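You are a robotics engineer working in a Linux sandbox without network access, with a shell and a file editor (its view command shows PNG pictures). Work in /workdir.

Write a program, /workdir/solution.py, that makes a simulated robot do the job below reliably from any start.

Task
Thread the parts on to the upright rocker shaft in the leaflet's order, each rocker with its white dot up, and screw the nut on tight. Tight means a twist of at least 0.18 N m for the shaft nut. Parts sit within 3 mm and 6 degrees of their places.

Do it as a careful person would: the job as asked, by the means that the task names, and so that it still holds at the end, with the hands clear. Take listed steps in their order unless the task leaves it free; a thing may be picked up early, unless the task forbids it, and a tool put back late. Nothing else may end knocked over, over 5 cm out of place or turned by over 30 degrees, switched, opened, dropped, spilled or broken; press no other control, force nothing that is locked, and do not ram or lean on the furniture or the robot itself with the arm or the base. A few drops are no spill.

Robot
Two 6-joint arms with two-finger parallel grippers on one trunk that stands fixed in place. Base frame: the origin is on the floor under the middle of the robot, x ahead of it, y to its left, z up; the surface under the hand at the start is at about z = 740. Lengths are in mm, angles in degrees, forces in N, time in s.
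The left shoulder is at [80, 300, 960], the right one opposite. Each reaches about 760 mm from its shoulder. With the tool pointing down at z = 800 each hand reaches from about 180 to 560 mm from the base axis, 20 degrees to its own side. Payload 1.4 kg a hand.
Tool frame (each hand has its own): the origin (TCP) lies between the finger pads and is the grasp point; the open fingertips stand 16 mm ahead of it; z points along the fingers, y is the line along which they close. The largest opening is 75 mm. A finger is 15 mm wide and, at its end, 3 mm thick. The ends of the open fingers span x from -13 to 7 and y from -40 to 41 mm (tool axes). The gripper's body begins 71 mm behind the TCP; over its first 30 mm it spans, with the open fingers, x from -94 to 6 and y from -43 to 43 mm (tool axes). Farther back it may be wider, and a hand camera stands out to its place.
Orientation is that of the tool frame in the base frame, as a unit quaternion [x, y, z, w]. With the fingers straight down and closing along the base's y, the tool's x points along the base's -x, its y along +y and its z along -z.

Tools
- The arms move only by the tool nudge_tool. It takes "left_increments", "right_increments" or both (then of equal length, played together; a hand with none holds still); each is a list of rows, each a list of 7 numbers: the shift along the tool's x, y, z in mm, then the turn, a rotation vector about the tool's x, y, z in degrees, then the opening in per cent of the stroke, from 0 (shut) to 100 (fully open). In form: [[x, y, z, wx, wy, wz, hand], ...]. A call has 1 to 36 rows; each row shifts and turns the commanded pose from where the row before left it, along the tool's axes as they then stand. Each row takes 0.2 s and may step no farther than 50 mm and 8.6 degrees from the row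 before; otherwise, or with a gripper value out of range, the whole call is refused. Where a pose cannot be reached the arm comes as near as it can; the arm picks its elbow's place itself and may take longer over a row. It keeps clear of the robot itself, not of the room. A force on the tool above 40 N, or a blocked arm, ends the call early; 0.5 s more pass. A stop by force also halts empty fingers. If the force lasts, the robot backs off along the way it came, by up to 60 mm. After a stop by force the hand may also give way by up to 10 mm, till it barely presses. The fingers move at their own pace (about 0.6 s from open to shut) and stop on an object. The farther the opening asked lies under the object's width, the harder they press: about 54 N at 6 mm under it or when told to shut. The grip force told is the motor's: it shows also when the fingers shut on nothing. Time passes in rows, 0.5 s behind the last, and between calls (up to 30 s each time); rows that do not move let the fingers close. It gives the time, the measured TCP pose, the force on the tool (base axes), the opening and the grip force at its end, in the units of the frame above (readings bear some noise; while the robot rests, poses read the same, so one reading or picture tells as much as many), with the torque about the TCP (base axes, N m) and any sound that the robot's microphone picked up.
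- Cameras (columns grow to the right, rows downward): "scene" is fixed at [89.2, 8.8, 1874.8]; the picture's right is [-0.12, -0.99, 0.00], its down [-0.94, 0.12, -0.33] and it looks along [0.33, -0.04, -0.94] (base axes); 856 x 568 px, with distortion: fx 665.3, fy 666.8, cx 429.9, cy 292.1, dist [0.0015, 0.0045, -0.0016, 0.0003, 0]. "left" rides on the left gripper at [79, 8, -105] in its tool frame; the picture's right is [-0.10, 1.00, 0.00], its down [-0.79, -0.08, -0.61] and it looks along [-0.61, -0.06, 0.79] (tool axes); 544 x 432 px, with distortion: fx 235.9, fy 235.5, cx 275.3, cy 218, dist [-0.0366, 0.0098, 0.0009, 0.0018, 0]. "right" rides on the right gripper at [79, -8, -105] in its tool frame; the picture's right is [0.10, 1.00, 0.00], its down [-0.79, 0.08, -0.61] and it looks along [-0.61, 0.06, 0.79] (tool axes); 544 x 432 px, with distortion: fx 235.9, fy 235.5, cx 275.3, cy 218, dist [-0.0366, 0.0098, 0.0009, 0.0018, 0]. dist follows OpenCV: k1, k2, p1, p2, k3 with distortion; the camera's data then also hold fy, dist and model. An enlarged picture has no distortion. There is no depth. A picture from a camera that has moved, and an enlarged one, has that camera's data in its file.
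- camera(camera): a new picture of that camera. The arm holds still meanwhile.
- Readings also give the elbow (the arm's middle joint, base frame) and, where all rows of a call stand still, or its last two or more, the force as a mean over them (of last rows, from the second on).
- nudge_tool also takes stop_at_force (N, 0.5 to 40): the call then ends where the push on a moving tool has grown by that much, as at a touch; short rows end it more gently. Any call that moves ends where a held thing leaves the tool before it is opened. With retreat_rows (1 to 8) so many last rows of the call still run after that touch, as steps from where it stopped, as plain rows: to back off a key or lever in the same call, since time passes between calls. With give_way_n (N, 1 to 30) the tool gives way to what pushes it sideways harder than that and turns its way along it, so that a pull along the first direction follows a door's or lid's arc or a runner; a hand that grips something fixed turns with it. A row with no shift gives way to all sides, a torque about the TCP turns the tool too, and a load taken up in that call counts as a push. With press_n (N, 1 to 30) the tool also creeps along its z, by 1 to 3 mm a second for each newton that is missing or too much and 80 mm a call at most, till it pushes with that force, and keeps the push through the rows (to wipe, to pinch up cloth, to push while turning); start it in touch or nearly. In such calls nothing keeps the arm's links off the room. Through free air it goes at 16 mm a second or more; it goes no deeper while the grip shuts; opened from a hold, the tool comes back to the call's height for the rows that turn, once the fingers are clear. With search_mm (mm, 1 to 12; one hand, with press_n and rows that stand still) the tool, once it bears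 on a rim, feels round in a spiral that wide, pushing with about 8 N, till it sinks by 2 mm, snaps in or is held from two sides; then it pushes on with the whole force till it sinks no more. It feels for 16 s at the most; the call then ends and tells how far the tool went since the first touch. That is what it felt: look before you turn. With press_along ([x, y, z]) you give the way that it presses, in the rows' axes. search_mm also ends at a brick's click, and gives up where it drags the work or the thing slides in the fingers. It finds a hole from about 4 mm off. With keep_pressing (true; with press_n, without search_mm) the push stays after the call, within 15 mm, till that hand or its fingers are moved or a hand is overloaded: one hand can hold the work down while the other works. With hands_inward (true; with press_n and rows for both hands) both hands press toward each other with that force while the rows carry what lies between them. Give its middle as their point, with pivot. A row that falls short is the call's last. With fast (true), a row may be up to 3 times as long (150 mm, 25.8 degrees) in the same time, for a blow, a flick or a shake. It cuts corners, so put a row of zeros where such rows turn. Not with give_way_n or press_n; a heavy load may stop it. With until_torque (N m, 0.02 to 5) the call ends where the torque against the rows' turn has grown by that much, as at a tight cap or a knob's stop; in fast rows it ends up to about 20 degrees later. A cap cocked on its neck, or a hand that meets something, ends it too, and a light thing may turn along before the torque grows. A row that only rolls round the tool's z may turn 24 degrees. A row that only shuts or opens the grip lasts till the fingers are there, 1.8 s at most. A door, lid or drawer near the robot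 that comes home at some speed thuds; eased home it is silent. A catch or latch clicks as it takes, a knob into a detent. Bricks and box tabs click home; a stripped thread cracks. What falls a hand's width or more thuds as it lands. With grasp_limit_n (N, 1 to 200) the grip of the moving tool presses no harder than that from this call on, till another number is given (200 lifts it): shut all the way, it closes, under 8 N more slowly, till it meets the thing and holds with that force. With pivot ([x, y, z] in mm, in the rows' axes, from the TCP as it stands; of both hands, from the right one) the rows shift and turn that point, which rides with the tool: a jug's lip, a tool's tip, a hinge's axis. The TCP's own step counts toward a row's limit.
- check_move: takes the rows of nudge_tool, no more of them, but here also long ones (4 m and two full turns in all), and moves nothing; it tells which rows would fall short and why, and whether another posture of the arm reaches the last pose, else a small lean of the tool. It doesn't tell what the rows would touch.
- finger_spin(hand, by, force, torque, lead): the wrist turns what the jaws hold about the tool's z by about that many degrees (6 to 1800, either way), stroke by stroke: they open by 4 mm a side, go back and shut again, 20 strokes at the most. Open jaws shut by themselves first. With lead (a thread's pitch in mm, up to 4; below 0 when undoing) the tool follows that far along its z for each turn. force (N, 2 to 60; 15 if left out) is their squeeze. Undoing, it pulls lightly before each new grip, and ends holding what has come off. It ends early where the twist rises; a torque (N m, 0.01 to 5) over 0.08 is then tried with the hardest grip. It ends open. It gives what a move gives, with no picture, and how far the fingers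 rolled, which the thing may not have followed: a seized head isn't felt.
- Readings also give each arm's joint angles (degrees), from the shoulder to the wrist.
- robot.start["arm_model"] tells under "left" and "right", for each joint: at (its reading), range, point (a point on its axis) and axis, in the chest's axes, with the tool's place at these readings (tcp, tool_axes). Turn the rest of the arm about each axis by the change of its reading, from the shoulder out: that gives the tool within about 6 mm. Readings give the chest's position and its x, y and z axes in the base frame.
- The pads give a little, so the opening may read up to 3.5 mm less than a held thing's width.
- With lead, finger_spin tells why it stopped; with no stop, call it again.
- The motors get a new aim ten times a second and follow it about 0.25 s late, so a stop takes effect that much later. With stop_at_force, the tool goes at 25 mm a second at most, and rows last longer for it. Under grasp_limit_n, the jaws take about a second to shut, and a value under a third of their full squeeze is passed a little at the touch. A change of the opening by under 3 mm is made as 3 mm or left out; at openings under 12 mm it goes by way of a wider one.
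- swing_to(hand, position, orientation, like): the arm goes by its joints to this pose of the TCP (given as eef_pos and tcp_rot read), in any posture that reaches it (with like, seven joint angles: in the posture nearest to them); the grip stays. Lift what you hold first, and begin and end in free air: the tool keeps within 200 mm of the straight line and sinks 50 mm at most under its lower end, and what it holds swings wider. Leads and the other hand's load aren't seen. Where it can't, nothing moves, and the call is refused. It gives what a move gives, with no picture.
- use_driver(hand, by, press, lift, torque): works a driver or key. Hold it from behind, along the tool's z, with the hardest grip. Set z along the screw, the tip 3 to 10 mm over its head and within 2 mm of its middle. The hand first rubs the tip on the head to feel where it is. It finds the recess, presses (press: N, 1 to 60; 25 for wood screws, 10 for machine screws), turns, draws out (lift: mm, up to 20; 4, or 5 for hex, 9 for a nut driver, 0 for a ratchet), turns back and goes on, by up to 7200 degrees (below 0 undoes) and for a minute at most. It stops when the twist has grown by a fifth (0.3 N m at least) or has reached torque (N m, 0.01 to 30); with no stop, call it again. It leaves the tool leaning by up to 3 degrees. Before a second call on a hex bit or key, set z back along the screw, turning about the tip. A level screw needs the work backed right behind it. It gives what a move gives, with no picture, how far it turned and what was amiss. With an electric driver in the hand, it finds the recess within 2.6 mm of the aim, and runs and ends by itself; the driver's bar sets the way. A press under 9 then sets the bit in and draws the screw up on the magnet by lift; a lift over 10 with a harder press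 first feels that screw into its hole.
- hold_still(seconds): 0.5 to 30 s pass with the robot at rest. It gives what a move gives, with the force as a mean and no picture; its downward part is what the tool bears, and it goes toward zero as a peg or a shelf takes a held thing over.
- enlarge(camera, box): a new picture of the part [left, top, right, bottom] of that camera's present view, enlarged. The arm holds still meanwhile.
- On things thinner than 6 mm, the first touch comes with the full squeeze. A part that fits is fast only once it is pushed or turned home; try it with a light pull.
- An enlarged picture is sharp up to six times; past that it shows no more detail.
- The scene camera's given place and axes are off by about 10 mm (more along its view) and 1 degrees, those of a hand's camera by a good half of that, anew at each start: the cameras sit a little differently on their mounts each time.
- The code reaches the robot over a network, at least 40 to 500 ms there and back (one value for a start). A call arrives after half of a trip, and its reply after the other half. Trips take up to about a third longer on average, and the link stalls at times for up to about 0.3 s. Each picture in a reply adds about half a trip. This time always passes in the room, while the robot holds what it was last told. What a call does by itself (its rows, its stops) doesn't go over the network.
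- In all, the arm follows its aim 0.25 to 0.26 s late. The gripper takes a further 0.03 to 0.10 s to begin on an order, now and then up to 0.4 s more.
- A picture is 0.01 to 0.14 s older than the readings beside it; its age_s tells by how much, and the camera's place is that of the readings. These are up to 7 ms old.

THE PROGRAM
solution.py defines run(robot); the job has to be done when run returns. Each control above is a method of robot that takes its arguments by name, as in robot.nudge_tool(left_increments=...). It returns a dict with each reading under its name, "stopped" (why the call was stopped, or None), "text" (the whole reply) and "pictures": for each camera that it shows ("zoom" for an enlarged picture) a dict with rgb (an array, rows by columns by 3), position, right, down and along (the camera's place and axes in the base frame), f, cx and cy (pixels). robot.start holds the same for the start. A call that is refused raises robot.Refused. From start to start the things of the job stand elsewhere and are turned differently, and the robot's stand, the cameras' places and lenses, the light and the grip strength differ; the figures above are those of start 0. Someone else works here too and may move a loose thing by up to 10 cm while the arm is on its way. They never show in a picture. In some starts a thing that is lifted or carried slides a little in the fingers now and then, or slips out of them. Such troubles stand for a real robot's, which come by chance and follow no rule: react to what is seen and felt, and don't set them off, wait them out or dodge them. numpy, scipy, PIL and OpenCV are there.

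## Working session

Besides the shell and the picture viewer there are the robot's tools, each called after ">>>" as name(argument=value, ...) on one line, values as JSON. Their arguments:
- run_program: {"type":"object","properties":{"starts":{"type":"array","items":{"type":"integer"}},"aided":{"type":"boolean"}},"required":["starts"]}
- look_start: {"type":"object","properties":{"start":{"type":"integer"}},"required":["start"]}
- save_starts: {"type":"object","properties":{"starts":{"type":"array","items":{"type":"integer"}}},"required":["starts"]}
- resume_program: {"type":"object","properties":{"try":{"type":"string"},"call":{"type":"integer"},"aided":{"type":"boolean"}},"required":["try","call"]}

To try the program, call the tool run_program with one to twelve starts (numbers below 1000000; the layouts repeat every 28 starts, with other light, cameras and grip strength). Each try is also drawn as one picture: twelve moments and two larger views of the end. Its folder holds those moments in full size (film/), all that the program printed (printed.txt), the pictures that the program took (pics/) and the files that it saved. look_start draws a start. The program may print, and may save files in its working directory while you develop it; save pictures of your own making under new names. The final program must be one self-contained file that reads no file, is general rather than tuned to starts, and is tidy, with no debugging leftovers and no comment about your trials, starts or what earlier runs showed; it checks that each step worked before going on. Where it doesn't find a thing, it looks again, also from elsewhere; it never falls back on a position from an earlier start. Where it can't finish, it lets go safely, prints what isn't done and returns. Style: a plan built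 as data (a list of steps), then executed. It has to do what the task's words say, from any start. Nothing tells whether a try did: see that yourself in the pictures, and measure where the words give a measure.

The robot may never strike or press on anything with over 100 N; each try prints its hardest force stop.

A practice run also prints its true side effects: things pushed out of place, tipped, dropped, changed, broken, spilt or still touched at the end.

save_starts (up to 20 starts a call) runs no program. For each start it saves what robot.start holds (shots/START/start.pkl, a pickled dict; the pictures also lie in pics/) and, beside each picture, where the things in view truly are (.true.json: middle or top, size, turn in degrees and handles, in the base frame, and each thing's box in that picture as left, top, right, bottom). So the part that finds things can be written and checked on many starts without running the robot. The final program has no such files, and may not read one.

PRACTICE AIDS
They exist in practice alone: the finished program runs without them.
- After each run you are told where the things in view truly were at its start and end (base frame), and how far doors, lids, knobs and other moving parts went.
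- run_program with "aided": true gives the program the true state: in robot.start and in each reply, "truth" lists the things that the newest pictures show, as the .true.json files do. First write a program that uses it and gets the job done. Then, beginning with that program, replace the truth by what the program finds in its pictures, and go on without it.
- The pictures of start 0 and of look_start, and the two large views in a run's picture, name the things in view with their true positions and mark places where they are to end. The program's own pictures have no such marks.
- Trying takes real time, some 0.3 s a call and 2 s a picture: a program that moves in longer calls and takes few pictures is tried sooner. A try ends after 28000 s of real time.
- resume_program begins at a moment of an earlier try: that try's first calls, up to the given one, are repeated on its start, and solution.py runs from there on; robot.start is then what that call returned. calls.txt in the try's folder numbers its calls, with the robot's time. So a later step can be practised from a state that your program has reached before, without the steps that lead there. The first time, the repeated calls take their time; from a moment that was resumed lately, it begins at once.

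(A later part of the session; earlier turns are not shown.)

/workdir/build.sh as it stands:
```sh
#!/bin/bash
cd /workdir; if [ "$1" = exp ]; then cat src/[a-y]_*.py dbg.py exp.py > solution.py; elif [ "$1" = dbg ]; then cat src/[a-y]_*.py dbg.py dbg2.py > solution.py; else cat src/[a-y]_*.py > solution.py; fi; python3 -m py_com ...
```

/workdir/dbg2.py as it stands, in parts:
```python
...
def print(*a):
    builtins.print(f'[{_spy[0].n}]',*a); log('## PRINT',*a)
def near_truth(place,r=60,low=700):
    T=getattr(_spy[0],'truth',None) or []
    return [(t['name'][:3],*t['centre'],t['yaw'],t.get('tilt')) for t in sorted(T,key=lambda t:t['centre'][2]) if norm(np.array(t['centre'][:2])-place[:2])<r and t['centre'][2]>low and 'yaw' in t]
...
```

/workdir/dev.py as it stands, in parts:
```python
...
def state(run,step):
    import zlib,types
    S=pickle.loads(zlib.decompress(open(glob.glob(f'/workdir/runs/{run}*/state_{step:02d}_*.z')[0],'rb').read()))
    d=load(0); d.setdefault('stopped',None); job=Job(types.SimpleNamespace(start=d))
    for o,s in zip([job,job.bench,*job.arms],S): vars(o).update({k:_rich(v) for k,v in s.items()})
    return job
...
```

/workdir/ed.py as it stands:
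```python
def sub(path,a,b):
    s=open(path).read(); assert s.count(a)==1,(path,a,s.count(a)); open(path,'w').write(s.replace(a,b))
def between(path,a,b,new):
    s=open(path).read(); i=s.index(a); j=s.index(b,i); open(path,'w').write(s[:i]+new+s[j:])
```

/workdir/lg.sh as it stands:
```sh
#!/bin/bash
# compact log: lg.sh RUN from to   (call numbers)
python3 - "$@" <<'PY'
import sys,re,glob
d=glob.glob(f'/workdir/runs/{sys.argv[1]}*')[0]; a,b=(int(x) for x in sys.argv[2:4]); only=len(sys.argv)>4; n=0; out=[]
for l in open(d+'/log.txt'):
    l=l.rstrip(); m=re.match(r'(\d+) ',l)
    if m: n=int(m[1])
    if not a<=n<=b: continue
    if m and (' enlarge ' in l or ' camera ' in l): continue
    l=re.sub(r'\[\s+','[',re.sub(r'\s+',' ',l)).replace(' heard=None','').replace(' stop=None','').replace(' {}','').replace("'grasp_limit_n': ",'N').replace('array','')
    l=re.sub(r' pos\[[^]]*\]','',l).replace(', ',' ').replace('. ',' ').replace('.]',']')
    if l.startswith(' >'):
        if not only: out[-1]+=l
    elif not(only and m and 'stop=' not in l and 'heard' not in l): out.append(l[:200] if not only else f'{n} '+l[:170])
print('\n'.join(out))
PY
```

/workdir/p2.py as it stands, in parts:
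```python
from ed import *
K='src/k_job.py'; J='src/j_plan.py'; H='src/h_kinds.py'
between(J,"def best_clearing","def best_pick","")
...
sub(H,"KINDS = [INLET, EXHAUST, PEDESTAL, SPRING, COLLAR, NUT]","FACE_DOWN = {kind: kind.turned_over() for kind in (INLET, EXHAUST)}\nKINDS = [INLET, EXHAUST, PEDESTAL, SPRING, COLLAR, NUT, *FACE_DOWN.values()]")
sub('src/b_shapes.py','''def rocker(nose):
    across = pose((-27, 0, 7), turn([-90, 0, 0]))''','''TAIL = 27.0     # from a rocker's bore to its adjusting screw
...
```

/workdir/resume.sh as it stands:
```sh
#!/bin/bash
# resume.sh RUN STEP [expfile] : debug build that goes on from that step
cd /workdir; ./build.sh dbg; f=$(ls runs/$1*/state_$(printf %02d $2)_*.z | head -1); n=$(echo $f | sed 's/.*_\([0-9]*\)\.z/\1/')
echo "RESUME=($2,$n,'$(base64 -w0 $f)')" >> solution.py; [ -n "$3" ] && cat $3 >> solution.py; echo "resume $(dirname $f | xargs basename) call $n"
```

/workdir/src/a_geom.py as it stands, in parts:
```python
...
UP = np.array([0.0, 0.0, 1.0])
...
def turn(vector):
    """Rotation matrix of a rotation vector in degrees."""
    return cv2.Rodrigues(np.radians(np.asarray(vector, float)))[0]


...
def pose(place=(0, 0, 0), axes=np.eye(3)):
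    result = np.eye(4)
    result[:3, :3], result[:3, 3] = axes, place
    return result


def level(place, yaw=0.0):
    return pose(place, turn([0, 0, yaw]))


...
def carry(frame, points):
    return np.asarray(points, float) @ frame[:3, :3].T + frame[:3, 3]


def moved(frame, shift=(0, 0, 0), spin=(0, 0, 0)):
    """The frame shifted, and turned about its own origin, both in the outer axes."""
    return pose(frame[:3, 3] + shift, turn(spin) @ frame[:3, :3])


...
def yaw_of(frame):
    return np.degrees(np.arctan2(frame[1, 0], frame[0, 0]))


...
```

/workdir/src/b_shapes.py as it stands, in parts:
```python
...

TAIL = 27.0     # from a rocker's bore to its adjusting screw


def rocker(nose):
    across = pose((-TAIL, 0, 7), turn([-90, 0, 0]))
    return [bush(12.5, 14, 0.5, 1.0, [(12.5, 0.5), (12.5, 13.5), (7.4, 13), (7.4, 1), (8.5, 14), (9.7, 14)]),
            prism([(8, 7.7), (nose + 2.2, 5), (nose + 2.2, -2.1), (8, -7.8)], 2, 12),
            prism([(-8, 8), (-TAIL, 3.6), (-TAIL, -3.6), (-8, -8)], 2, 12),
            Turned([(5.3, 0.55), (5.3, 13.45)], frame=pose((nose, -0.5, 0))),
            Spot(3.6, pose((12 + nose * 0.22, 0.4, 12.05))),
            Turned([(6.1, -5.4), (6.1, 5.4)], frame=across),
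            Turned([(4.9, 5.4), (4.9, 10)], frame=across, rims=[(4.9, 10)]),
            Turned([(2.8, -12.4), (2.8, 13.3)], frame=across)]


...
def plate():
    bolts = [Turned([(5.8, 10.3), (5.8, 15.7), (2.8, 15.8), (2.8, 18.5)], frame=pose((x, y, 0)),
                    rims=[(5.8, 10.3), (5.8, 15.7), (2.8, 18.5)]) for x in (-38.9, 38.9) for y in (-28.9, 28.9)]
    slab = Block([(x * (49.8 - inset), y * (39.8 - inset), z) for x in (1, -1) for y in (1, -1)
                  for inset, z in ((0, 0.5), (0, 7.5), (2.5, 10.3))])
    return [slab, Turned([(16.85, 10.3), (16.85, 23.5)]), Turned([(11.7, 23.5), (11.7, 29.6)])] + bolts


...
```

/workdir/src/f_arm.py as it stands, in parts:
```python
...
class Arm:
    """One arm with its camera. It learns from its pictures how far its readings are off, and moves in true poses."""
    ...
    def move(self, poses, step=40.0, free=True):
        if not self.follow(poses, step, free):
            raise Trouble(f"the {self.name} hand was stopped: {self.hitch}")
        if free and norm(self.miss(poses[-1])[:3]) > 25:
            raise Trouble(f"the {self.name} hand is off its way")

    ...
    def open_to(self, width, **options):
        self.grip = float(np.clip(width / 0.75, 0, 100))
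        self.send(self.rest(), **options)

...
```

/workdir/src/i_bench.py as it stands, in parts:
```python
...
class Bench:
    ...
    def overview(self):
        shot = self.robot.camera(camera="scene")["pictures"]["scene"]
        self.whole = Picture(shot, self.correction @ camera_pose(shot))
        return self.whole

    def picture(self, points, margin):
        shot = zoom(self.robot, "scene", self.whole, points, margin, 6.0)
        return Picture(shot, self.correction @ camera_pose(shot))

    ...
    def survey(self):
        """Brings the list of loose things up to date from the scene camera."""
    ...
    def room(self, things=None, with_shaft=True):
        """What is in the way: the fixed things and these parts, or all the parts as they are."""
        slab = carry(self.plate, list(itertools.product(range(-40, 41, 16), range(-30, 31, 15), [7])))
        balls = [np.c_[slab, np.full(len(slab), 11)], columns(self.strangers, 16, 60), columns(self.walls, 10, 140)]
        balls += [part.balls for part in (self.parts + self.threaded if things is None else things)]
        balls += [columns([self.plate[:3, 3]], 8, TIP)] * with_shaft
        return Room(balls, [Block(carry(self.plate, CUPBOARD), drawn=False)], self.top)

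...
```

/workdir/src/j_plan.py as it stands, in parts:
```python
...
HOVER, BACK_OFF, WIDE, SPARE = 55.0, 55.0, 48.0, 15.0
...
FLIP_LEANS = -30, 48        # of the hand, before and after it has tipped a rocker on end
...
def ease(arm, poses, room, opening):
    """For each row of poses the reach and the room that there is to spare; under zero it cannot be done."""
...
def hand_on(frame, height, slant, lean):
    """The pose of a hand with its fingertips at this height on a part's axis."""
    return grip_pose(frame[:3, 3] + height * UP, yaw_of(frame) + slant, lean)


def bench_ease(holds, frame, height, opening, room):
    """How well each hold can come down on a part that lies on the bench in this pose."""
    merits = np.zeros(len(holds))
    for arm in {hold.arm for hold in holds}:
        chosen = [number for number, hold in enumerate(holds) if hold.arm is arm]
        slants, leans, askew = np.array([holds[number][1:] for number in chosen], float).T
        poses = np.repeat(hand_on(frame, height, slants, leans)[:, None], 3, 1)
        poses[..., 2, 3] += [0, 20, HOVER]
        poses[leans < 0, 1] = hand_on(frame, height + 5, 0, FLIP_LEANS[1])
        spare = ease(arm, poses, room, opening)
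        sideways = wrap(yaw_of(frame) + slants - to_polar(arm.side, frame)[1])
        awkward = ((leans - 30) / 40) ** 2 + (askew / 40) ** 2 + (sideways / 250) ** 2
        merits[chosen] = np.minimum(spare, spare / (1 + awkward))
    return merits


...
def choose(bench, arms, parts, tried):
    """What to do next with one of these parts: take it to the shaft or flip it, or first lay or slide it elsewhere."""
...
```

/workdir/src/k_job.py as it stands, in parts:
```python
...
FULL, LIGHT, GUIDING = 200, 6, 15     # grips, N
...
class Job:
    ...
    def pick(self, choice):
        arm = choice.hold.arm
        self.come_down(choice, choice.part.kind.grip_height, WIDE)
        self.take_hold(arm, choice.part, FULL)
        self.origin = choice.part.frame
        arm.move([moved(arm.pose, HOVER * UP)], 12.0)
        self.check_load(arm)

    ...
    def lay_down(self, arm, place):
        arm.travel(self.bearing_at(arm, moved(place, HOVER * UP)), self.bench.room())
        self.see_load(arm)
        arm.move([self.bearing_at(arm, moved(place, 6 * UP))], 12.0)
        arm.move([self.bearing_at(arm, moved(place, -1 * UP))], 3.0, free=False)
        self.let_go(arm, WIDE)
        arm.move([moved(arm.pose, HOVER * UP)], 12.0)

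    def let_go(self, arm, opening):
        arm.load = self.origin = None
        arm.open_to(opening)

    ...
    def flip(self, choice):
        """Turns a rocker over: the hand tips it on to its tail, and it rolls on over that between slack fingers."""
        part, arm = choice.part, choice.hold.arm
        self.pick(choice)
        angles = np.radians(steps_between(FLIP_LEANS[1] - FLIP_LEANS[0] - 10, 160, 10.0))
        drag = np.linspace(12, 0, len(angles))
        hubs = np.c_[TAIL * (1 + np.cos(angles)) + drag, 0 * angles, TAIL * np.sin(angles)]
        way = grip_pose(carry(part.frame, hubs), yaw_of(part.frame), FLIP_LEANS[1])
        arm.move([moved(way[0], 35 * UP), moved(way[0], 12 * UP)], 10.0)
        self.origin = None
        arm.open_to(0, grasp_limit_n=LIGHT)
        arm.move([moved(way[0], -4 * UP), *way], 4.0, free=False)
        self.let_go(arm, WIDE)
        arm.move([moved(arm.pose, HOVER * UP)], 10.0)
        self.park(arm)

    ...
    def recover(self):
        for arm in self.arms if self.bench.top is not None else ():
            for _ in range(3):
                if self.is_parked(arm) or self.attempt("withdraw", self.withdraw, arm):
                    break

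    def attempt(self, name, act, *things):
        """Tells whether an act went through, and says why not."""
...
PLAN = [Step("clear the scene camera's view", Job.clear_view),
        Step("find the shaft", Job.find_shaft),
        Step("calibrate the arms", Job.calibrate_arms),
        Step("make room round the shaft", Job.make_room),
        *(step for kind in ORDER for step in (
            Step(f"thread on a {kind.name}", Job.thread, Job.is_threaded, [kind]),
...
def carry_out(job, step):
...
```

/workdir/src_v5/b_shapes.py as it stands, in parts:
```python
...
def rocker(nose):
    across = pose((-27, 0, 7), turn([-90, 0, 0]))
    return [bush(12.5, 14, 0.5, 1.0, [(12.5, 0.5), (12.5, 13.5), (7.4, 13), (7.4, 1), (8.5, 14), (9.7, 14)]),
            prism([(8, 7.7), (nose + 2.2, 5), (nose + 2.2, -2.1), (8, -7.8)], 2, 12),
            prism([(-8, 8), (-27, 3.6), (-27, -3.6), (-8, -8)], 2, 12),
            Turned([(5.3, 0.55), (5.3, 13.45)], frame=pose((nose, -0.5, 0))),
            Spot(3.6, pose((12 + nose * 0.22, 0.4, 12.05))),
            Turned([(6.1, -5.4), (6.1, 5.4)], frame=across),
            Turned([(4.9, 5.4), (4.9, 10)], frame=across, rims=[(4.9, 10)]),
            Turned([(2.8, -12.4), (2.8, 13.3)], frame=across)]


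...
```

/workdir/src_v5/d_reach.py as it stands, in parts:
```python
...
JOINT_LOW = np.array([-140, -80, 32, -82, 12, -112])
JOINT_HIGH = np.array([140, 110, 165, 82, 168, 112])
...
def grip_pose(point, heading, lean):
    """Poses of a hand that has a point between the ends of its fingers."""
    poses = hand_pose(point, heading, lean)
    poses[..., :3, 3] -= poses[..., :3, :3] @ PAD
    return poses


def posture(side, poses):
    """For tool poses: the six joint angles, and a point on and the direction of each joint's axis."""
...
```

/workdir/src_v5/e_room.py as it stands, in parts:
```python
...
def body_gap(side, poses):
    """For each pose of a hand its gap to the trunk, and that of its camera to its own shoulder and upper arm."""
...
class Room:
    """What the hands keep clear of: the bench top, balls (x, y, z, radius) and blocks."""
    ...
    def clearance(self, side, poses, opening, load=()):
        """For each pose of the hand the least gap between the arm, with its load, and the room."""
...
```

```bash
cd /workdir && cat > t74.py <<'E'
from dev import *
job=state('037_start205',20); b=job.bench
b.walls=[]; b.strangers=[]; room=b.room([],with_shaft=False); room=Room([np.array([[2000,0,0,1.]])],[],room.top)
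arm=job.arms[1]
for place in ([330,-280],[430,-280],[500,-200]):
  print(place)
  for a in range(-120,121,15):
    out=[]
    for lean in (-30,-20,-10,48):
        P=hand_on(level([*place,740],a),9.5,0,lean)[None]; q=posture(arm.side,P)[0][0]; j=np.minimum(q-JOINT_LOW,JOINT_HIGH-q)
        out.append(f'{lean}: j{j.argmin()+1} {j.min():4.0f} b{body_gap(arm.side,P)[0]:4.0f} c{room.clearance(arm.side,P,48)[0]:3.0f}')
    print(f'{a:5}',*out,sep=' | ')
E
python3 t74.py
```

```text
[330, -280]
 -120 | -30: j6   15 b  51 c 17 | -20: j6    9 b  57 c 17 | -10: j6    3 b  64 c 18 | 48: j6  -38 b 110 c 10
 -105 | -30: j3   28 b  80 c 17 | -20: j6   25 b  82 c 17 | -10: j6   19 b  84 c 18 | 48: j6  -26 b 108 c 10
  -90 | -30: j3   39 b 108 c 17 | -20: j3   34 b 108 c 17 | -10: j3   32 b 108 c 18 | 48: j6  -12 b 108 c 10
  -75 | -30: j4   42 b 118 c 17 | -20: j3   43 b 115 c 17 | -10: j3   37 b 112 c 18 | 48: j6    6 b  94 c 10
  -60 | -30: j4   33 b 125 c 17 | -20: j4   42 b 113 c 17 | -10: j3   42 b 103 c 18 | 48: j3   22 b  59 c 10
  -45 | -30: j4   26 b 122 c 17 | -20: j4   36 b 106 c 17 | -10: j4   46 b  91 c 18 | 48: j3   10 b  30 c 10
  -30 | -30: j4   20 b 111 c 17 | -20: j4   32 b 103 c 17 | -10: j4   44 b  84 c 18 | 48: j3    1 b   9 c 10
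  -15 | -30: j4   17 b 101 c 17 | -20: j4   29 b 103 c 17 | -10: j4   42 b  82 c 18 | 48: j3   -5 b  -2 c 10
    0 | -30: j4   15 b  97 c 17 | -20: j4   28 b 107 c 17 | -10: j4   41 b  85 c 18 | 48: j3   -8 b  -2 c 10
   15 | -30: j4   16 b  98 c 17 | -20: j4   28 b 103 c 17 | -10: j4   41 b  82 c 18 | 48: j3   -7 b  -2 c 10
   30 | -30: j4   18 b 105 c 17 | -20: j4   30 b 103 c 17 | -10: j4   43 b  84 c 18 | 48: j3   -3 b   9 c 10
   45 | -30: j4   23 b 116 c 17 | -20: j4   34 b 106 c 17 | -10: j4   45 b  91 c 18 | 48: j3    5 b  30 c 10
   60 | -30: j4   29 b 125 c 17 | -20: j4   39 b 113 c 17 | -10: j3   45 b 103 c 18 | 48: j3   15 b  59 c 10
   75 | -30: j4   37 b 118 c 17 | -20: j4   45 b 115 c 17 | -10: j3   40 b 112 c 18 | 48: j6   18 b  94 c 10
   90 | -30: j3   44 b 108 c 17 | -20: j3   39 b 108 c 17 | -10: j3   35 b 108 c 18 | 48: j6   -2 b 108 c 10
  105 | -30: j3   34 b  80 c 17 | -20: j3   31 b  82 c 17 | -10: j6   27 b  84 c 18 | 48: j6  -19 b 108 c 10
  120 | -30: j3   23 b  51 c 17 | -20: j6   18 b  57 c 17 | -10: j6   12 b  64 c 18 | 48: j6  -31 b 110 c 10
[430, -280]
 -120 | -30: j6    7 b 151 c 17 | -20: j6    3 b 157 c 17 | -10: j6   -1 b 164 c 18 | 48: j6  -34 b 210 c 10
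 -105 | -30: j6   24 b 180 c 17 | -20: j6   20 b 182 c 17 | -10: j6   15 b 184 c 18 | 48: j6  -21 b 208 c 10
  -90 | -30: j6   41 b 203 c 17 | -20: j6   35 b 208 c 17 | -10: j6   31 b 208 c 18 | 48: j6   -4 b 208 c 10
  -75 | -30: j4   28 b 176 c 17 | -20: j4   35 b 199 c 17 | -10: j4   41 b 212 c 18 | 48: j6   16 b 194 c 10
  -60 | -30: j4   16 b 143 c 17 | -20: j4   27 b 174 c 17 | -10: j4   36 b 197 c 18 | 48: j5   31 b 159 c 10
  -45 | -30: j4    5 b 107 c 17 | -20: j4   19 b 148 c 17 | -10: j4   31 b 177 c 18 | 48: j3   31 b 130 c 10
  -30 | -30: j4   -4 b  71 c 17 | -20: j4   13 b 124 c 17 | -10: j4   28 b 158 c 18 | 48: j3   23 b 109 c 10
  -15 | -30: j4  -13 b  38 c 17 | -20: j4    9 b 105 c 17 | -10: j4   25 b 146 c 18 | 48: j3   17 b  98 c 10
    0 | -30: j4  -20 b  13 c 17 | -20: j4    7 b  96 c 17 | -10: j4   24 b 140 c 18 | 48: j3   15 b  98 c 10
   15 | -30: j4  -16 b  26 c 17 | -20: j4    8 b  99 c 17 | -10: j4   25 b 142 c 18 | 48: j3   16 b  98 c 10
   30 | -30: j4   -8 b  57 c 17 | -20: j4   11 b 115 c 17 | -10: j4   27 b 152 c 18 | 48: j3   20 b 109 c 10
   45 | -30: j4    1 b  92 c 17 | -20: j4   16 b 137 c 17 | -10: j4   30 b 169 c 18 | 48: j3   27 b 130 c 10
   60 | -30: j4   11 b 128 c 17 | -20: j4   23 b 163 c 17 | -10: j4   34 b 188 c 18 | 48: j5   33 b 159 c 10
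   75 | -30: j4   23 b 163 c 17 | -20: j4   32 b 189 c 17 | -10: j4   39 b 210 c 18 | 48: j6   25 b 194 c 10
   90 | -30: j4   36 b 193 c 17 | -20: j4   41 b 208 c 17 | -10: j6   37 b 208 c 18 | 48: j6    4 b 208 c 10
  105 | -30: j6   31 b 180 c 17 | -20: j6   27 b 182 c 17 | -10: j6   22 b 184 c 18 | 48: j6  -14 b 208 c 10
  120 | -30: j6   14 b 151 c 17 | -20: j6   10 b 157 c 17 | -10: j6    6 b 164 c 18 | 48: j6  -29 b 210 c 10
[500, -200]
 -120 | -30: j6  -10 b 221 c 17 | -20: j6  -11 b 227 c 17 | -10: j6  -13 b 234 c 18 | 48: j6  -40 b 236 c 10
 -105 | -30: j6    9 b 250 c 17 | -20: j6    6 b 252 c 17 | -10: j6    3 b 254 c 18 | 48: j4  -29 b 218 c 10
  -90 | -30: j6   26 b 224 c 17 | -20: j6   22 b 244 c 17 | -10: j6   19 b 262 c 18 | 48: j6  -12 b 257 c 10
  -75 | -30: j4   22 b 184 c 17 | -20: j4   28 b 209 c 17 | -10: j4   31 b 232 c 18 | 48: j6    6 b 264 c 10
  -60 | -30: j4    2 b 132 c 17 | -20: j4   15 b 168 c 17 | -10: j4   24 b 199 c 18 | 48: j6   28 b 229 c 10
  -45 | -30: j3  -18 b  97 c 17 | -20: j3   -3 b 114 c 17 | -10: j4   16 b 164 c 18 | 48: j5   34 b 200 c 10
  -30 | -30: j4  -19 b  89 c 17 | -20: j3  -18 b  82 c 17 | -10: j4    9 b 128 c 18 | 48: j5   41 b 179 c 10
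  -15 | -30: j4  -21 b  82 c 17 | -20: j3  -18 b  70 c 17 | -10: j3   -3 b  90 c 18 | 48: j3   41 b 168 c 10
    0 | -30: j4  -22 b  77 c 17 | -20: j3  -18 b  63 c 17 | -10: j3  -18 b  55 c 18 | 48: j3   36 b 168 c 10
   15 | -30: j4  -23 b  76 c 17 | -20: j3  -18 b  61 c 17 | -10: j3  -18 b  53 c 18 | 48: j3   35 b 168 c 10
   30 | -30: j4  -22 b  78 c 17 | -20: j3  -18 b  65 c 17 | -10: j3  -18 b  58 c 18 | 48: j3   37 b 179 c 10
   45 | -30: j4  -20 b  84 c 17 | -20: j3  -18 b  73 c 17 | -10: j3    1 b 102 c 18 | 48: j3   43 b 200 c 10
   60 | -30: j3  -18 b  91 c 17 | -20: j3  -18 b  85 c 17 | -10: j4   11 b 139 c 18 | 48: j5   39 b 229 c 10
   75 | -30: j3  -18 b 100 c 17 | -20: j4    4 b 133 c 17 | -10: j4   19 b 175 c 18 | 48: j5   32 b 264 c 10
   90 | -30: j4    9 b 149 c 17 | -20: j4   19 b 180 c 17 | -10: j4   26 b 209 c 18 | 48: j6   22 b 278 c 10
  105 | -30: j4   28 b 196 c 17 | -20: j4   31 b 220 c 17 | -10: j6   29 b 241 c 18 | 48: j6    0 b 278 c 10
  120 | -30: j6   21 b 221 c 17 | -20: j6   18 b 227 c 17 | -10: j6   14 b 234 c 18 | 48: j6  -17 b 243 c 10
```

```bash
cd /workdir && cat > exp_flip.py <<'E'

def experiment(job):
    b=job.bench; b.parts=[]; b.strangers=[]
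    for step in PLAN[20:22]:
        if not carry_out(job,step): print('Not done',step.name); break
_mv=Arm.move
def mv(self,poses,step=40.0,free=True):
    _mv(self,poses,step,free)
    if 'flip' in [w.name for w in traceback.extract_stack(limit=3)]:
        p=self.picture(self.pose[None,:3,3],70); _n[0]+=1; cv2.imwrite(f'd{_n[0]:03d}_flip.jpg',p.rgb[:,:,::-1]); log('## FLIP',near_truth(self.pose[:3,3],50))
Arm.move=mv
E
./resume.sh 037_start205 20 exp_flip.py
```

```text
resume 037_start205 call 412
```

>>> resume_program(try="037_start205", call=412, aided=true)

```text
start 205: the program ran to its end; ended at 1765 s after 372 calls; force stops 2, the hardest at 42 N; side effects: none; picture: runs/041_start205/film.png
truly, at the start (base frame, mm): inlet rocker middle [436.0, -27.0, 747.0], turned -11.0 degrees; shaft pedestal middle [424.0, 88.0, 749.0], turned 128.0 degrees; exhaust rocker middle [302.0, -415.0, 747.0], turned -175.0 degrees; spacer spring middle [413.0, -231.0, 750.0], turned -126.0 degrees; inlet rocker middle [328.0, 109.0, 747.0], turned -30.0 degrees; shaft pedestal middle [530.0, -5.0, 749.0], turned -129.0 degrees; exhaust rocker middle [625.0, -350.0, 747.0], turned -175.0 degrees; spacer spring middle [275.0, -120.0, 750.0], turned 34.0 degrees; inlet rocker middle [433.0, -298.0, 747.0], turned 54.0 degrees; shaft pedestal middle [531.0, 105.0, 749.0], turned -73.0 degrees; exhaust rocker middle [260.0, -257.0, 747.0], turned -58.0 degrees; end collar middle [336.0, 9.0, 744.0], turned 131.0 degrees; shaft nut middle [498.0, -144.0, 747.0], turned 81.0 degrees; new nozzle middle [435.0, -480.0, 767.0], turned 90.0 degrees; new spacer middle [345.0, -480.0, 746.0], turned 90.0 degrees; rusty spacer middle [535.0, -480.0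, 746.0], turned 90.0 degrees
truly, at the end (base frame, mm): inlet rocker middle [405.0, -113.0, 909.0], turned -87.0 degrees; shaft pedestal middle [419.0, 121.0, 749.0], turned 173.0 degrees; exhaust rocker middle [406.0, -114.0, 875.0], turned -86.0 degrees; spacer spring middle [405.0, -110.0, 826.0], turned -153.0 degrees; inlet rocker middle [406.0, -113.0, 843.0], turned -88.0 degrees; shaft pedestal middle [396.0, -110.0, 859.0], turned -90.0 degrees; exhaust rocker middle [625.0, -350.0, 747.0], turned -175.0 degrees; spacer spring middle [405.0, -110.0, 892.0], turned -54.0 degrees; inlet rocker middle [406.0, -112.0, 777.0], turned -89.0 degrees; shaft pedestal middle [396.0, -110.0, 793.0], turned -90.0 degrees; exhaust rocker middle [406.0, -114.0, 809.0], turned -89.0 degrees; end collar middle [336.0, 9.0, 744.0], turned 131.0 degrees; shaft nut middle [498.0, -144.0, 747.0], turned 81.0 degrees; new spacer middle [345.0, -480.0, 746.0], turned 90.0 degrees; right spares cupboard door middle [479.0, 538.0, 920.0], turned to 0.0 degrees (shut 0.0, open 105.0); new nozzle middle [435.0, -480.0, 767.0], turned 90.0 degrees
truly, parts that move: right spares cupboard door turns from 0 (shut) to 105 (open) degrees: 0 at the start, 0 to 0 on the way, 0 at the end
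[543] thread on a blue inlet rocker: no good hold on a blue inlet rocker was found
[670] thread on a blue inlet rocker: no good hold on a blue inlet rocker was found
[784] cpu 107
```

```bash
cd /workdir && ./lg.sh 041_start205 412 600 | sed -E 's/ gf[0-9.]+//; s/ T\[[^]]*\]//' | grep -v "see_shaft\|None$" | cut -c1-170 | head -90
```

```text
## STEP 20 thread on a blue inlet rocker at call 413
## lump [422 120] ('pedestal' ([405 123]) 173 0)
## lump [614 -334] ('red exhaust rocker' ([610 -332]) -175 0)
## lump [484 -130] ('nut' ([483 -130]) -2 0)
## lump [324 24] ('collar' ([324 22]) -4 0)
## lump [406 94] ('pedestal' ([405 123]) 173 0)
## lump [446 124] ('blue inlet rocker DOWN' ([426 109]) -143 0)
## choice slide blue inlet rocker [426 109] -143 right (210 30 0) m0.4 (([465 86]) -143) cpu4.9
428 t944.1 right rows1 g64 {N200} o47.6 F[-0.3 1.9 -2.7]
429 t952.5 right rows36 g64 o47.6 F[-7.0 -3.1 -3.3]
430 t956.3 right rows15 g64 o47.6 F[-0.6 -1.7 0.6] > mv miss [-0.5 1.1 1.2 0.2 0.1 0.2] free 12
# fit d001 come_down q0.82 d [-0.4 4.5 0.6 0.1 0.1 0.2]
432 t958.2 right rows1 g0 o0.0 F[1.0 1.0 2.1]
433 t960.0 right rows5 g0 o0.0 F[1.0 -0.5 1.3] > mv miss [0.3 1.1 -0.1 0.1 -0.1 -0 ] free 37
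# fit d002 come_down q0.81 d [-0.1 0.2 0.3 0 0.1 -0.1]
435 t962.0 right rows3 g0 o0.0 F[0.5 0.2 0.5] > mv miss [0.2 0.6 0.5 0.3 -0.2 -0.1] free 38
436 t964.3 right rows7 g0 o0.0 F[-6.3 -4.5 0.6] > mv miss [1.4 -2 -1 -0.6 -0.1 -0.2] free 31
437 t966.9 right rows9 g0 o0.0 F[-0.2 0.6 -2.0] > mv miss [-2.1 0.3 -0 -0.2 0.1 0.1] free 27
438 t975.4 right rows36 g0 o0.0 F[5.0 -1.7 3.0]
439 t980.0 right rows19 g0 o0.0 F[-0.5 0.1 0.2] > mv miss [0.3 -0.6 0.8 0.1 0.1 -0.1] free 15
## lump [458 88] ('blue inlet rocker DOWN' ([457 88]) -137 0)
## choice lay blue inlet rocker [457 88] -137 left (180 30 0) m1.5 (([274 -158]) 90) cpu3.9
444 t993.2 left rows1 g64 {N200} o48.4 F[-0.3 0.6 -1.3]
445 t1000.4 left rows30 g64 o48.4 F[-3.2 2.2 1.4] > mv miss [2.2 2.2 -0.7 0.2 -0.2 0.2] free 14
# fit d003 come_down q0.81 d [-0.5 -0.2 0.1 0.2 0 -0.1]
447 t1002.9 left rows5 g64 o48.4 F[-0.3 -0.7 1.5] > mv miss [1.1 0.9 0.1 0.1 0.1 0.2] free 35
# fit d004 come_down q0.82 d [0.2 -0.5 0.3 0.2 0.1 -0.1]
449 t1005.0 left rows3 g64 o48.4 F[-0.4 1.6 1.9] > mv miss [-0.2 -0.2 0.8 0.1 0.1 -0.2] free 35
450 t1006.7 left rows1 g0 {N200} o23.8 F[-1.0 0.1 1.4]
451 t1009.0 left rows7 g0 o23.8 F[0.0 -0.7 -4.2] > mv miss [1.7 -2.3 3.2 -0.5 -0.6 0.2] free 33
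452 t1015.0 left rows25 g0 o23.8 F[-1.7 3.4 -0.9] > mv miss [0.6 -3.3 4.5 -0.9 -0.1 -0.2] free 36
# fit d005 see_load q0.74 d [0.1 -0.8 0.4 -0.1 -0.2 0.3] yaw 90.3 z 790.8 tilt 0.8 true [(797.0 91.0 179)]
454 t1017.7 left rows6 g0 o23.8 F[-0.8 0.6 0.6] > mv miss [1.5 -2.4 1.5 -0.5 0.2 0.2] free 50
455 t1019.3 left rows4 g0 o23.8 F[-0.3 0.5 1.1] > mv miss [-2.6 2.8 -3 0.5 0.6 -0.1] free 51
456 t1020.5 left rows1 g64 o48.0 F[-1.9 2.9 0.2]
457 t1023.0 left rows8 g64 o48.0 F[0.3 -0.9 -2.3] > mv miss [-1.8 1 -3 0.6 0.2 0 ] free 47
458 t1031.7 left rows36 g64 o48.0 F[0.7 -0.7 -1.8]
459 t1032.7 left rows1 g64 o48.0 F[0.5 -0.1 -2.0] > mv miss [1.2 0.3 4.5 0.3 -0.1 -0 ] free 15
## lump [278 -162] ('blue inlet rocker DOWN' ([277 -159]) 90 0)
## choice flip blue inlet rocker [277 -159] 90 right (0 -30 0) m5.4 (15.0 0.0 0.0 0.0 0.0) cpu0.0
462 t1037.2 right rows1 g64 {N200} o47.6 F[0.0 2.2 -1.7]
463 t1044.7 right rows33 g64 o47.6 F[-2.3 -3.0 1.5] > mv miss [1 0.7 -1.6 0 0.4 -0.1] free 11
# fit d006 come_down q0.71 d [-1.9 -1.2 0.6 -0.1 -0 0.2]
465 t1047.4 right rows6 g64 o47.6 F[-0.8 -0.6 1.1] > mv miss [-0.4 0.1 -0.4 0.2 -0.2 -0.2] free 28
# fit d007 come_down q0.75 d [0.3 0.1 0.8 -0.1 -0 -0.1]
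467 t1049.5 right rows3 g64 o47.6 F[-1.1 -2.1 2.6] > mv miss [1.4 0.8 -0.5 0.4 -0.1 0.1] free 30
468 t1050.7 right rows1 g0 {N200} o23.8 F[0.3 -0.4 1.3]
469 t1052.9 right rows7 g0 o23.8 F[0.1 -0.6 -2.1] > mv miss [-1.5 -2.3 3.5 -0.4 0.2 0.3] free 20
## FLIP [('inl' 290.0 -170.0 798.0 90.0 180)]
471 t1058.2 right rows20 g0 o23.8 F[-0.3 0.1 -0.2] > mv miss [1.9 1.9 0.6 0.5 -0.3 -0 ] free 19
## FLIP [('inl' 288.0 -131.0 781.0 90.0 103)]
473 t1059.7 right rows1 g0 {N6} o24.6 F[0.1 1.0 0.9]
474 t1065.7 right rows26 g0 o25.0 F[-1.4 1.2 2.7] > mv miss [-3.7 -7.4 -5.6 -2.1 0.3 -0.2] free 18
## FLIP [('inl' 294.0 -162.0 761.0 90.0 150)]
476 t1067.4 right rows1 g64 o48.0 F[-1.0 0.4 2.5]
477 t1069.8 right rows8 g64 o48.0 F[-0.7 0.2 -2.3] > mv miss [-1.5 0.1 -1.4 -0 0.2 -0 ] free 23
## FLIP [('inl' 294.0 -162.0 761.0 90.0 150)]
479 t1075.8 right rows23 g64 o48.0 F[0.7 2.6 -1.3] > mv miss [0.2 -1.3 1.7 -0.3 0 -0.1] free 16
## lump [280 -146] ('blue inlet rocker DOWN' ([280 -144]) 91 0)
## choice flip blue inlet rocker [280 -144] 91 right (0 -30 0) m5.4 (15.0 0.0 0.0 0.0 0.0) cpu0.0
482 t1079.7 right rows1 g64 {N200} o48.0 F[0.6 1.6 -1.9]
483 t1087.8 right rows36 g64 o48.0 F[0.1 0.2 0.9]
484 t1091.6 right rows15 g64 o48.0 F[-1.6 -3.3 1.3] > mv miss [-1.7 -1.1 -1.4 -0 0.2 -0 ] free 8
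# fit d012 come_down q0.72 d [-2 -0.7 0.2 -0 0 -0.1]
486 t1094.3 right rows6 g64 o48.0 F[0.6 -0.7 1.9] > mv miss [-0.5 1.4 -0.3 0 0.3 -0.1] free 26
# fit d013 come_down q0.76 d [0 0.3 0.4 -0 0 0.2]
488 t1096.3 right rows3 g64 o48.0 F[-1.7 -2.6 1.6] > mv miss [-1.3 -0.3 -1.3 -0.1 0.2 0.1] free 28
489 t1097.5 right rows2 g64 o47.6 F[0.4 -1.1 2.4] > mv miss [-1.3 -0.7 -0.8 -0.2 0.3 0.1] free 28
490 t1099.3 right rows1 g0 {N200} o23.8 F[0.5 -0.9 1.2]
491 t1101.5 right rows7 g0 o23.8 F[-0.1 -0.4 -1.7] > mv miss [-0.1 -0.9 2 -0.3 -0.1 0.2] free 19
## FLIP [('inl' 294.0 -155.0 800.0 91.0 179)]
493 t1106.8 right rows20 g0 o23.8 F[0.4 1.1 0.1] > mv miss [2 3.2 0.9 0.7 0.1 0.3] free 20
## FLIP [('inl' 289.0 -116.0 778.0 92.0 104)]
495 t1108.8 right rows1 g0 {N6} o24.6 F[-1.6 -0.8 0.2]
496 t1114.9 right rows26 g0 o25.0 F[-3.4 0.3 1.5] > mv miss [-2 -2.4 -3.4 -0.4 -0.1 -0 ] free 19
## FLIP [('inl' 294.0 -152.0 754.0 91.0 165)]
498 t1116.6 right rows1 g64 o48.0 F[-1.2 1.7 1.6]
499 t1119.0 right rows8 g64 o48.0 F[0.6 0.4 -3.0] > mv miss [0.2 0.9 -0.2 0.1 -0.3 -0.2] free 23
## FLIP [('inl' 294.0 -152.0 754.0 91.0 165)]
501 t1124.9 right rows23 g64 o48.0 F[-0.5 4.0 -4.0] > mv miss [-0.4 -1.8 -0.1 -0.4 -0.1 0.2] free 16
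## lump [282 -140] ('blue inlet rocker DOWN' ([281 -137]) 95 0)
## choice flip blue inlet rocker [281 -137] 95 right (0 -30 0) m5.4 (15.0 0.0 0.0 0.0 0.0) cpu0.0
505 t1131.6 right rows1 g64 {N200} o48.0 F[-0.3 2.4 -2.7]
506 t1139.8 right rows36 g64 o48.0 F[1.2 -0.2 2.0]
507 t1142.4 right rows9 g64 o48.0 F[-1.9 -2.3 1.7] > mv miss [0.4 -0.2 0.3 0.4 -0.1 -0 ] free 11
# fit d018 come_down q0.75 d [-2 -0.8 0.3 -0.1 0 -0.2]
509 t1145.1 right rows6 g64 o48.0 F[-0.1 -0.7 2.0] > mv miss [1.4 1.7 -0.1 0.2 -0 0 ] free 27
# fit d019 come_down q0.76 d [0.2 0.7 0.3 -0 0 0.1]
511 t1147.2 right rows3 g64 o48.0 F[-1.0 -1.5 1.8] > mv miss [-0 -0.5 -0.6 0 -0 0 ] free 29
512 t1148.4 right rows1 g0 {N200} o23.8 F[-0.6 -2.9 2.6]
```

```bash
cd /workdir && grep FLIP runs/041_start205/log.txt | tail -8; cat > p3.py <<'E'
from ed import *
K='src/k_job.py'; J='src/j_plan.py'
between(K,"        part, arm = choice.part, choice.hold.arm\n        self.pick(choice)\n        angles","        self.let_go(arm, WIDE)\n        arm.move([moved(arm.pose, HOVER * UP)], 10.0)",'''        arm, way = choice.hold.arm, rolling_way(choice.part.frame)
        self.pick(choice)
        arm.move([moved(way[0], 25 * UP), way[0]], 10.0)
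        self.origin = None
        arm.open_to(0, grasp_limit_n=LIGHT)
        arm.move(way[1:], 4.0, free=False)
''')
sub(J,"        poses[leans < 0, 1] = hand_on(frame, height + 5, 0, FLIP_LEANS[1])\n        spare = ease(arm, poses, room, opening)\n",
"""        spare = ease(arm, poses, room, opening)
        if leans.min() < 0:
            spare[leans < 0] = np.minimum(spare[leans < 0], ease(arm, rolling_way(frame)[None], room, opening))
""")
sub(J,'''def bench_ease(''','''def rolling_way(frame):
    """Poses of a hand that draws a rocker, which lay in this pose and is now on end, back over its tail."""
    hubs = [(48, 0, 38), (32, 0, 31), (14, 0, 24), (0, 0, 18), (-10, 0, 12)]
    return grip_pose(carry(frame, hubs), yaw_of(frame), FLIP_LEANS[1])


def bench_ease(''')
sub('src/b_shapes.py','''TAIL = 27.0     # from a rocker's bore to its adjusting screw


def rocker(nose):
    across = pose((-TAIL, 0, 7), turn([-90, 0, 0]))''','''def rocker(nose):
    across = pose((-27, 0, 7), turn([-90, 0, 0]))''')
sub('src/b_shapes.py',"(-TAIL, 3.6), (-TAIL, -3.6)","(-27, 3.6), (-27, -3.6)")
E
python3 p3.py; cat > exp_flip.py <<'E'

def experiment(job):
    b=job.bench; b.parts=[]; b.strangers=[]
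    for n in range(8):
        b.survey(); P=[p for p in b.parts if p.kind.name.startswith('blue')]
        if not P: break
        if P[0].kind.face_up:
            log('## IS UP'); P[0].kind=copy.copy(P[0].kind); P[0].kind.face_up=False
        c=choose(b,job.arms,P,[])
        if not job.attempt(c.how,getattr(job,c.how),c): job.recover()
_pk=Job.park
def pk(self,arm):
    _pk(self,arm); self.bench.overview(); log('## NOW',[t for t in near_truth(self.bench.plate[:3,3],500) if t[0]=='inl' and t[3]<770])
Job.park=pk
E
./resume.sh 037_start205 20 exp_flip.py
```

```text
## FLIP [('inl', 275.0, -87.0, 800.0, 90.0, 180)]
## FLIP [('inl', 271.0, -47.0, 777.0, 89.0, 103)]
## FLIP [('inl', 273.0, -82.0, 752.0, 90.0, 168)]
## FLIP [('inl', 271.0, -81.0, 747.0, 91.0, 180)]
## FLIP [('inl', 272.0, -80.0, 798.0, 91.0, 180)]
## FLIP [('inl', 267.0, -40.0, 780.0, 90.0, 103)]
## FLIP [('inl', 272.0, -73.0, 757.0, 89.0, 157)]
## FLIP [('inl', 272.0, -73.0, 757.0, 89.0, 157)]
resume 037_start205 call 412
```

>>> resume_program(try="037_start205", call=412, aided=true)

```text
start 205: the program ran to its end; ended at 925 s after 10 calls; force stops 0; side effects: none; picture: runs/042_start205/film.png
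truly, at the start (base frame, mm): inlet rocker middle [436.0, -27.0, 747.0], turned -11.0 degrees; shaft pedestal middle [424.0, 88.0, 749.0], turned 128.0 degrees; exhaust rocker middle [302.0, -415.0, 747.0], turned -175.0 degrees; spacer spring middle [413.0, -231.0, 750.0], turned -126.0 degrees; inlet rocker middle [328.0, 109.0, 747.0], turned -30.0 degrees; shaft pedestal middle [530.0, -5.0, 749.0], turned -129.0 degrees; exhaust rocker middle [625.0, -350.0, 747.0], turned -175.0 degrees; spacer spring middle [275.0, -120.0, 750.0], turned 34.0 degrees; inlet rocker middle [433.0, -298.0, 747.0], turned 54.0 degrees; shaft pedestal middle [531.0, 105.0, 749.0], turned -73.0 degrees; exhaust rocker middle [260.0, -257.0, 747.0], turned -58.0 degrees; end collar middle [336.0, 9.0, 744.0], turned 131.0 degrees; shaft nut middle [498.0, -144.0, 747.0], turned 81.0 degrees; new nozzle middle [435.0, -480.0, 767.0], turned 90.0 degrees; new spacer middle [345.0, -480.0, 746.0], turned 90.0 degrees; rusty spacer middle [535.0, -480.0, 746.0], turned 90.0 degrees
truly, at the end (base frame, mm): inlet rocker middle [437.0, 96.0, 747.0], turned -143.0 degrees; shaft pedestal middle [419.0, 121.0, 749.0], turned 173.0 degrees; exhaust rocker middle [406.0, -114.0, 875.0], turned -86.0 degrees; spacer spring middle [405.0, -110.0, 826.0], turned -153.0 degrees; inlet rocker middle [406.0, -113.0, 843.0], turned -88.0 degrees; shaft pedestal middle [396.0, -110.0, 859.0], turned -90.0 degrees; exhaust rocker middle [625.0, -350.0, 747.0], turned -175.0 degrees; spacer spring middle [405.0, -110.0, 892.0], turned -54.0 degrees; inlet rocker middle [406.0, -112.0, 777.0], turned -89.0 degrees; shaft pedestal middle [396.0, -110.0, 793.0], turned -90.0 degrees; exhaust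 rocker middle [406.0, -114.0, 809.0], turned -89.0 degrees; end collar middle [336.0, 9.0, 744.0], turned 131.0 degrees; shaft nut middle [498.0, -144.0, 747.0], turned 81.0 degrees; new spacer middle [345.0, -480.0, 746.0], turned 90.0 degrees; right spares cupboard door middle [479.0, 538.0, 920.0], turned to 0.0 degrees (shut 0.0, open 105.0); new nozzle middle [435.0, -480.0, 767.0], turned 90.0 degrees
truly, parts that move: right spares cupboard door turns from 0 (shut) to 105 (open) degrees: 0 at the start, 0 to 0 on the way, 0 at the end
[422] cpu 17
```

```bash
cd /workdir && grep -E "choice|NOW|IS UP|PRINT|> flip" runs/042_start205/log.txt | cut -c1-170
```

```text
## PRINT cpu 17
```

```bash
cd /workdir && cat runs/042_start205/log.txt | cut -c1-150; grep -n "inl' 909\|'inl', 909" runs/041_start205/log.txt | tail -1 | cut -c1-400; grep -E "choice|lump.*blue" runs/041_start205/log.txt | tail -6 | cut -c1-150
```

```text
413 camera {'camera': 'scene'}
414 camera {'camera': 'scene'}
415 enlarge {'camera': 'scene', 'box': [249, 471, 392, 566]}
## lump [422. 122.] ('pedestal', array([405., 123.]), 173, 0)
416 enlarge {'camera': 'scene', 'box': [301, 191, 443, 285]}
## lump [ 614. -334.] ('red exhaust rocker', array([ 610., -332.]), -175, 0)
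417 enlarge {'camera': 'scene', 'box': [306, 309, 449, 404]}
## lump [ 484. -130.] ('nut', array([ 483., -130.]), -4, 0)
418 enlarge {'camera': 'scene', 'box': [351, 441, 494, 536]}
## lump [324.  24.] ('collar', array([324.,  22.]), -4, 0)
419 enlarge {'camera': 'scene', 'box': [399, 134, 542, 229]}
## lump [ 526. -536.] None
420 enlarge {'camera': 'scene', 'box': [385, 164, 527, 258]}
## lump [ 516. -458.] None
421 enlarge {'camera': 'scene', 'box': [484, 199, 627, 294]}
## lump [ 330. -462.] None
422 enlarge {'camera': 'scene', 'box': [335, 179, 478, 273]}
## lump [ 576. -386.] None
## PRINT cpu 17
674:## stack blue inlet rocker [1.3 4.2] truth [('inl', 777.0, -89.0, 0), ('sha', 793.0, -90.0, 0), ('exh', 809.0, -89.0, 0), ('spa', 826.0, -153.0, 0), ('inl', 843.0, -88.0, 0), ('sha', 859.0, -90.0, 0), ('exh', 875.0, -86.0, 0), ('spa', 892.0, -54.0, 0), ('inl', 909.0, -87.0, 180)]
## lump [260. -72.] ('blue inlet rocker DOWN', array([259., -69.]), 91, 0)
## choice flip blue inlet rocker [259. -69.] 91 right (0, -30, 0) m2.9 (15.0, 0.0, 0.0, 0.0, 0.0) cpu4.1
## lump [264. -58.] ('blue inlet rocker DOWN', array([262., -57.]), 82, 0)
## choice lay blue inlet rocker [262. -57.] 82 right (0, 30, 0) m1.4 (array([ 308., -264.]), -60) cpu4.1
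## lump [ 308. -262.] ('blue inlet rocker', array([ 307., -260.]), -59, 0)
## choice take blue inlet rocker [ 307. -260.] -59 left (0, 40, 0) m18.1 (14.5, -74.9, -87.3, 60.0, 0.0) cpu0.4
```

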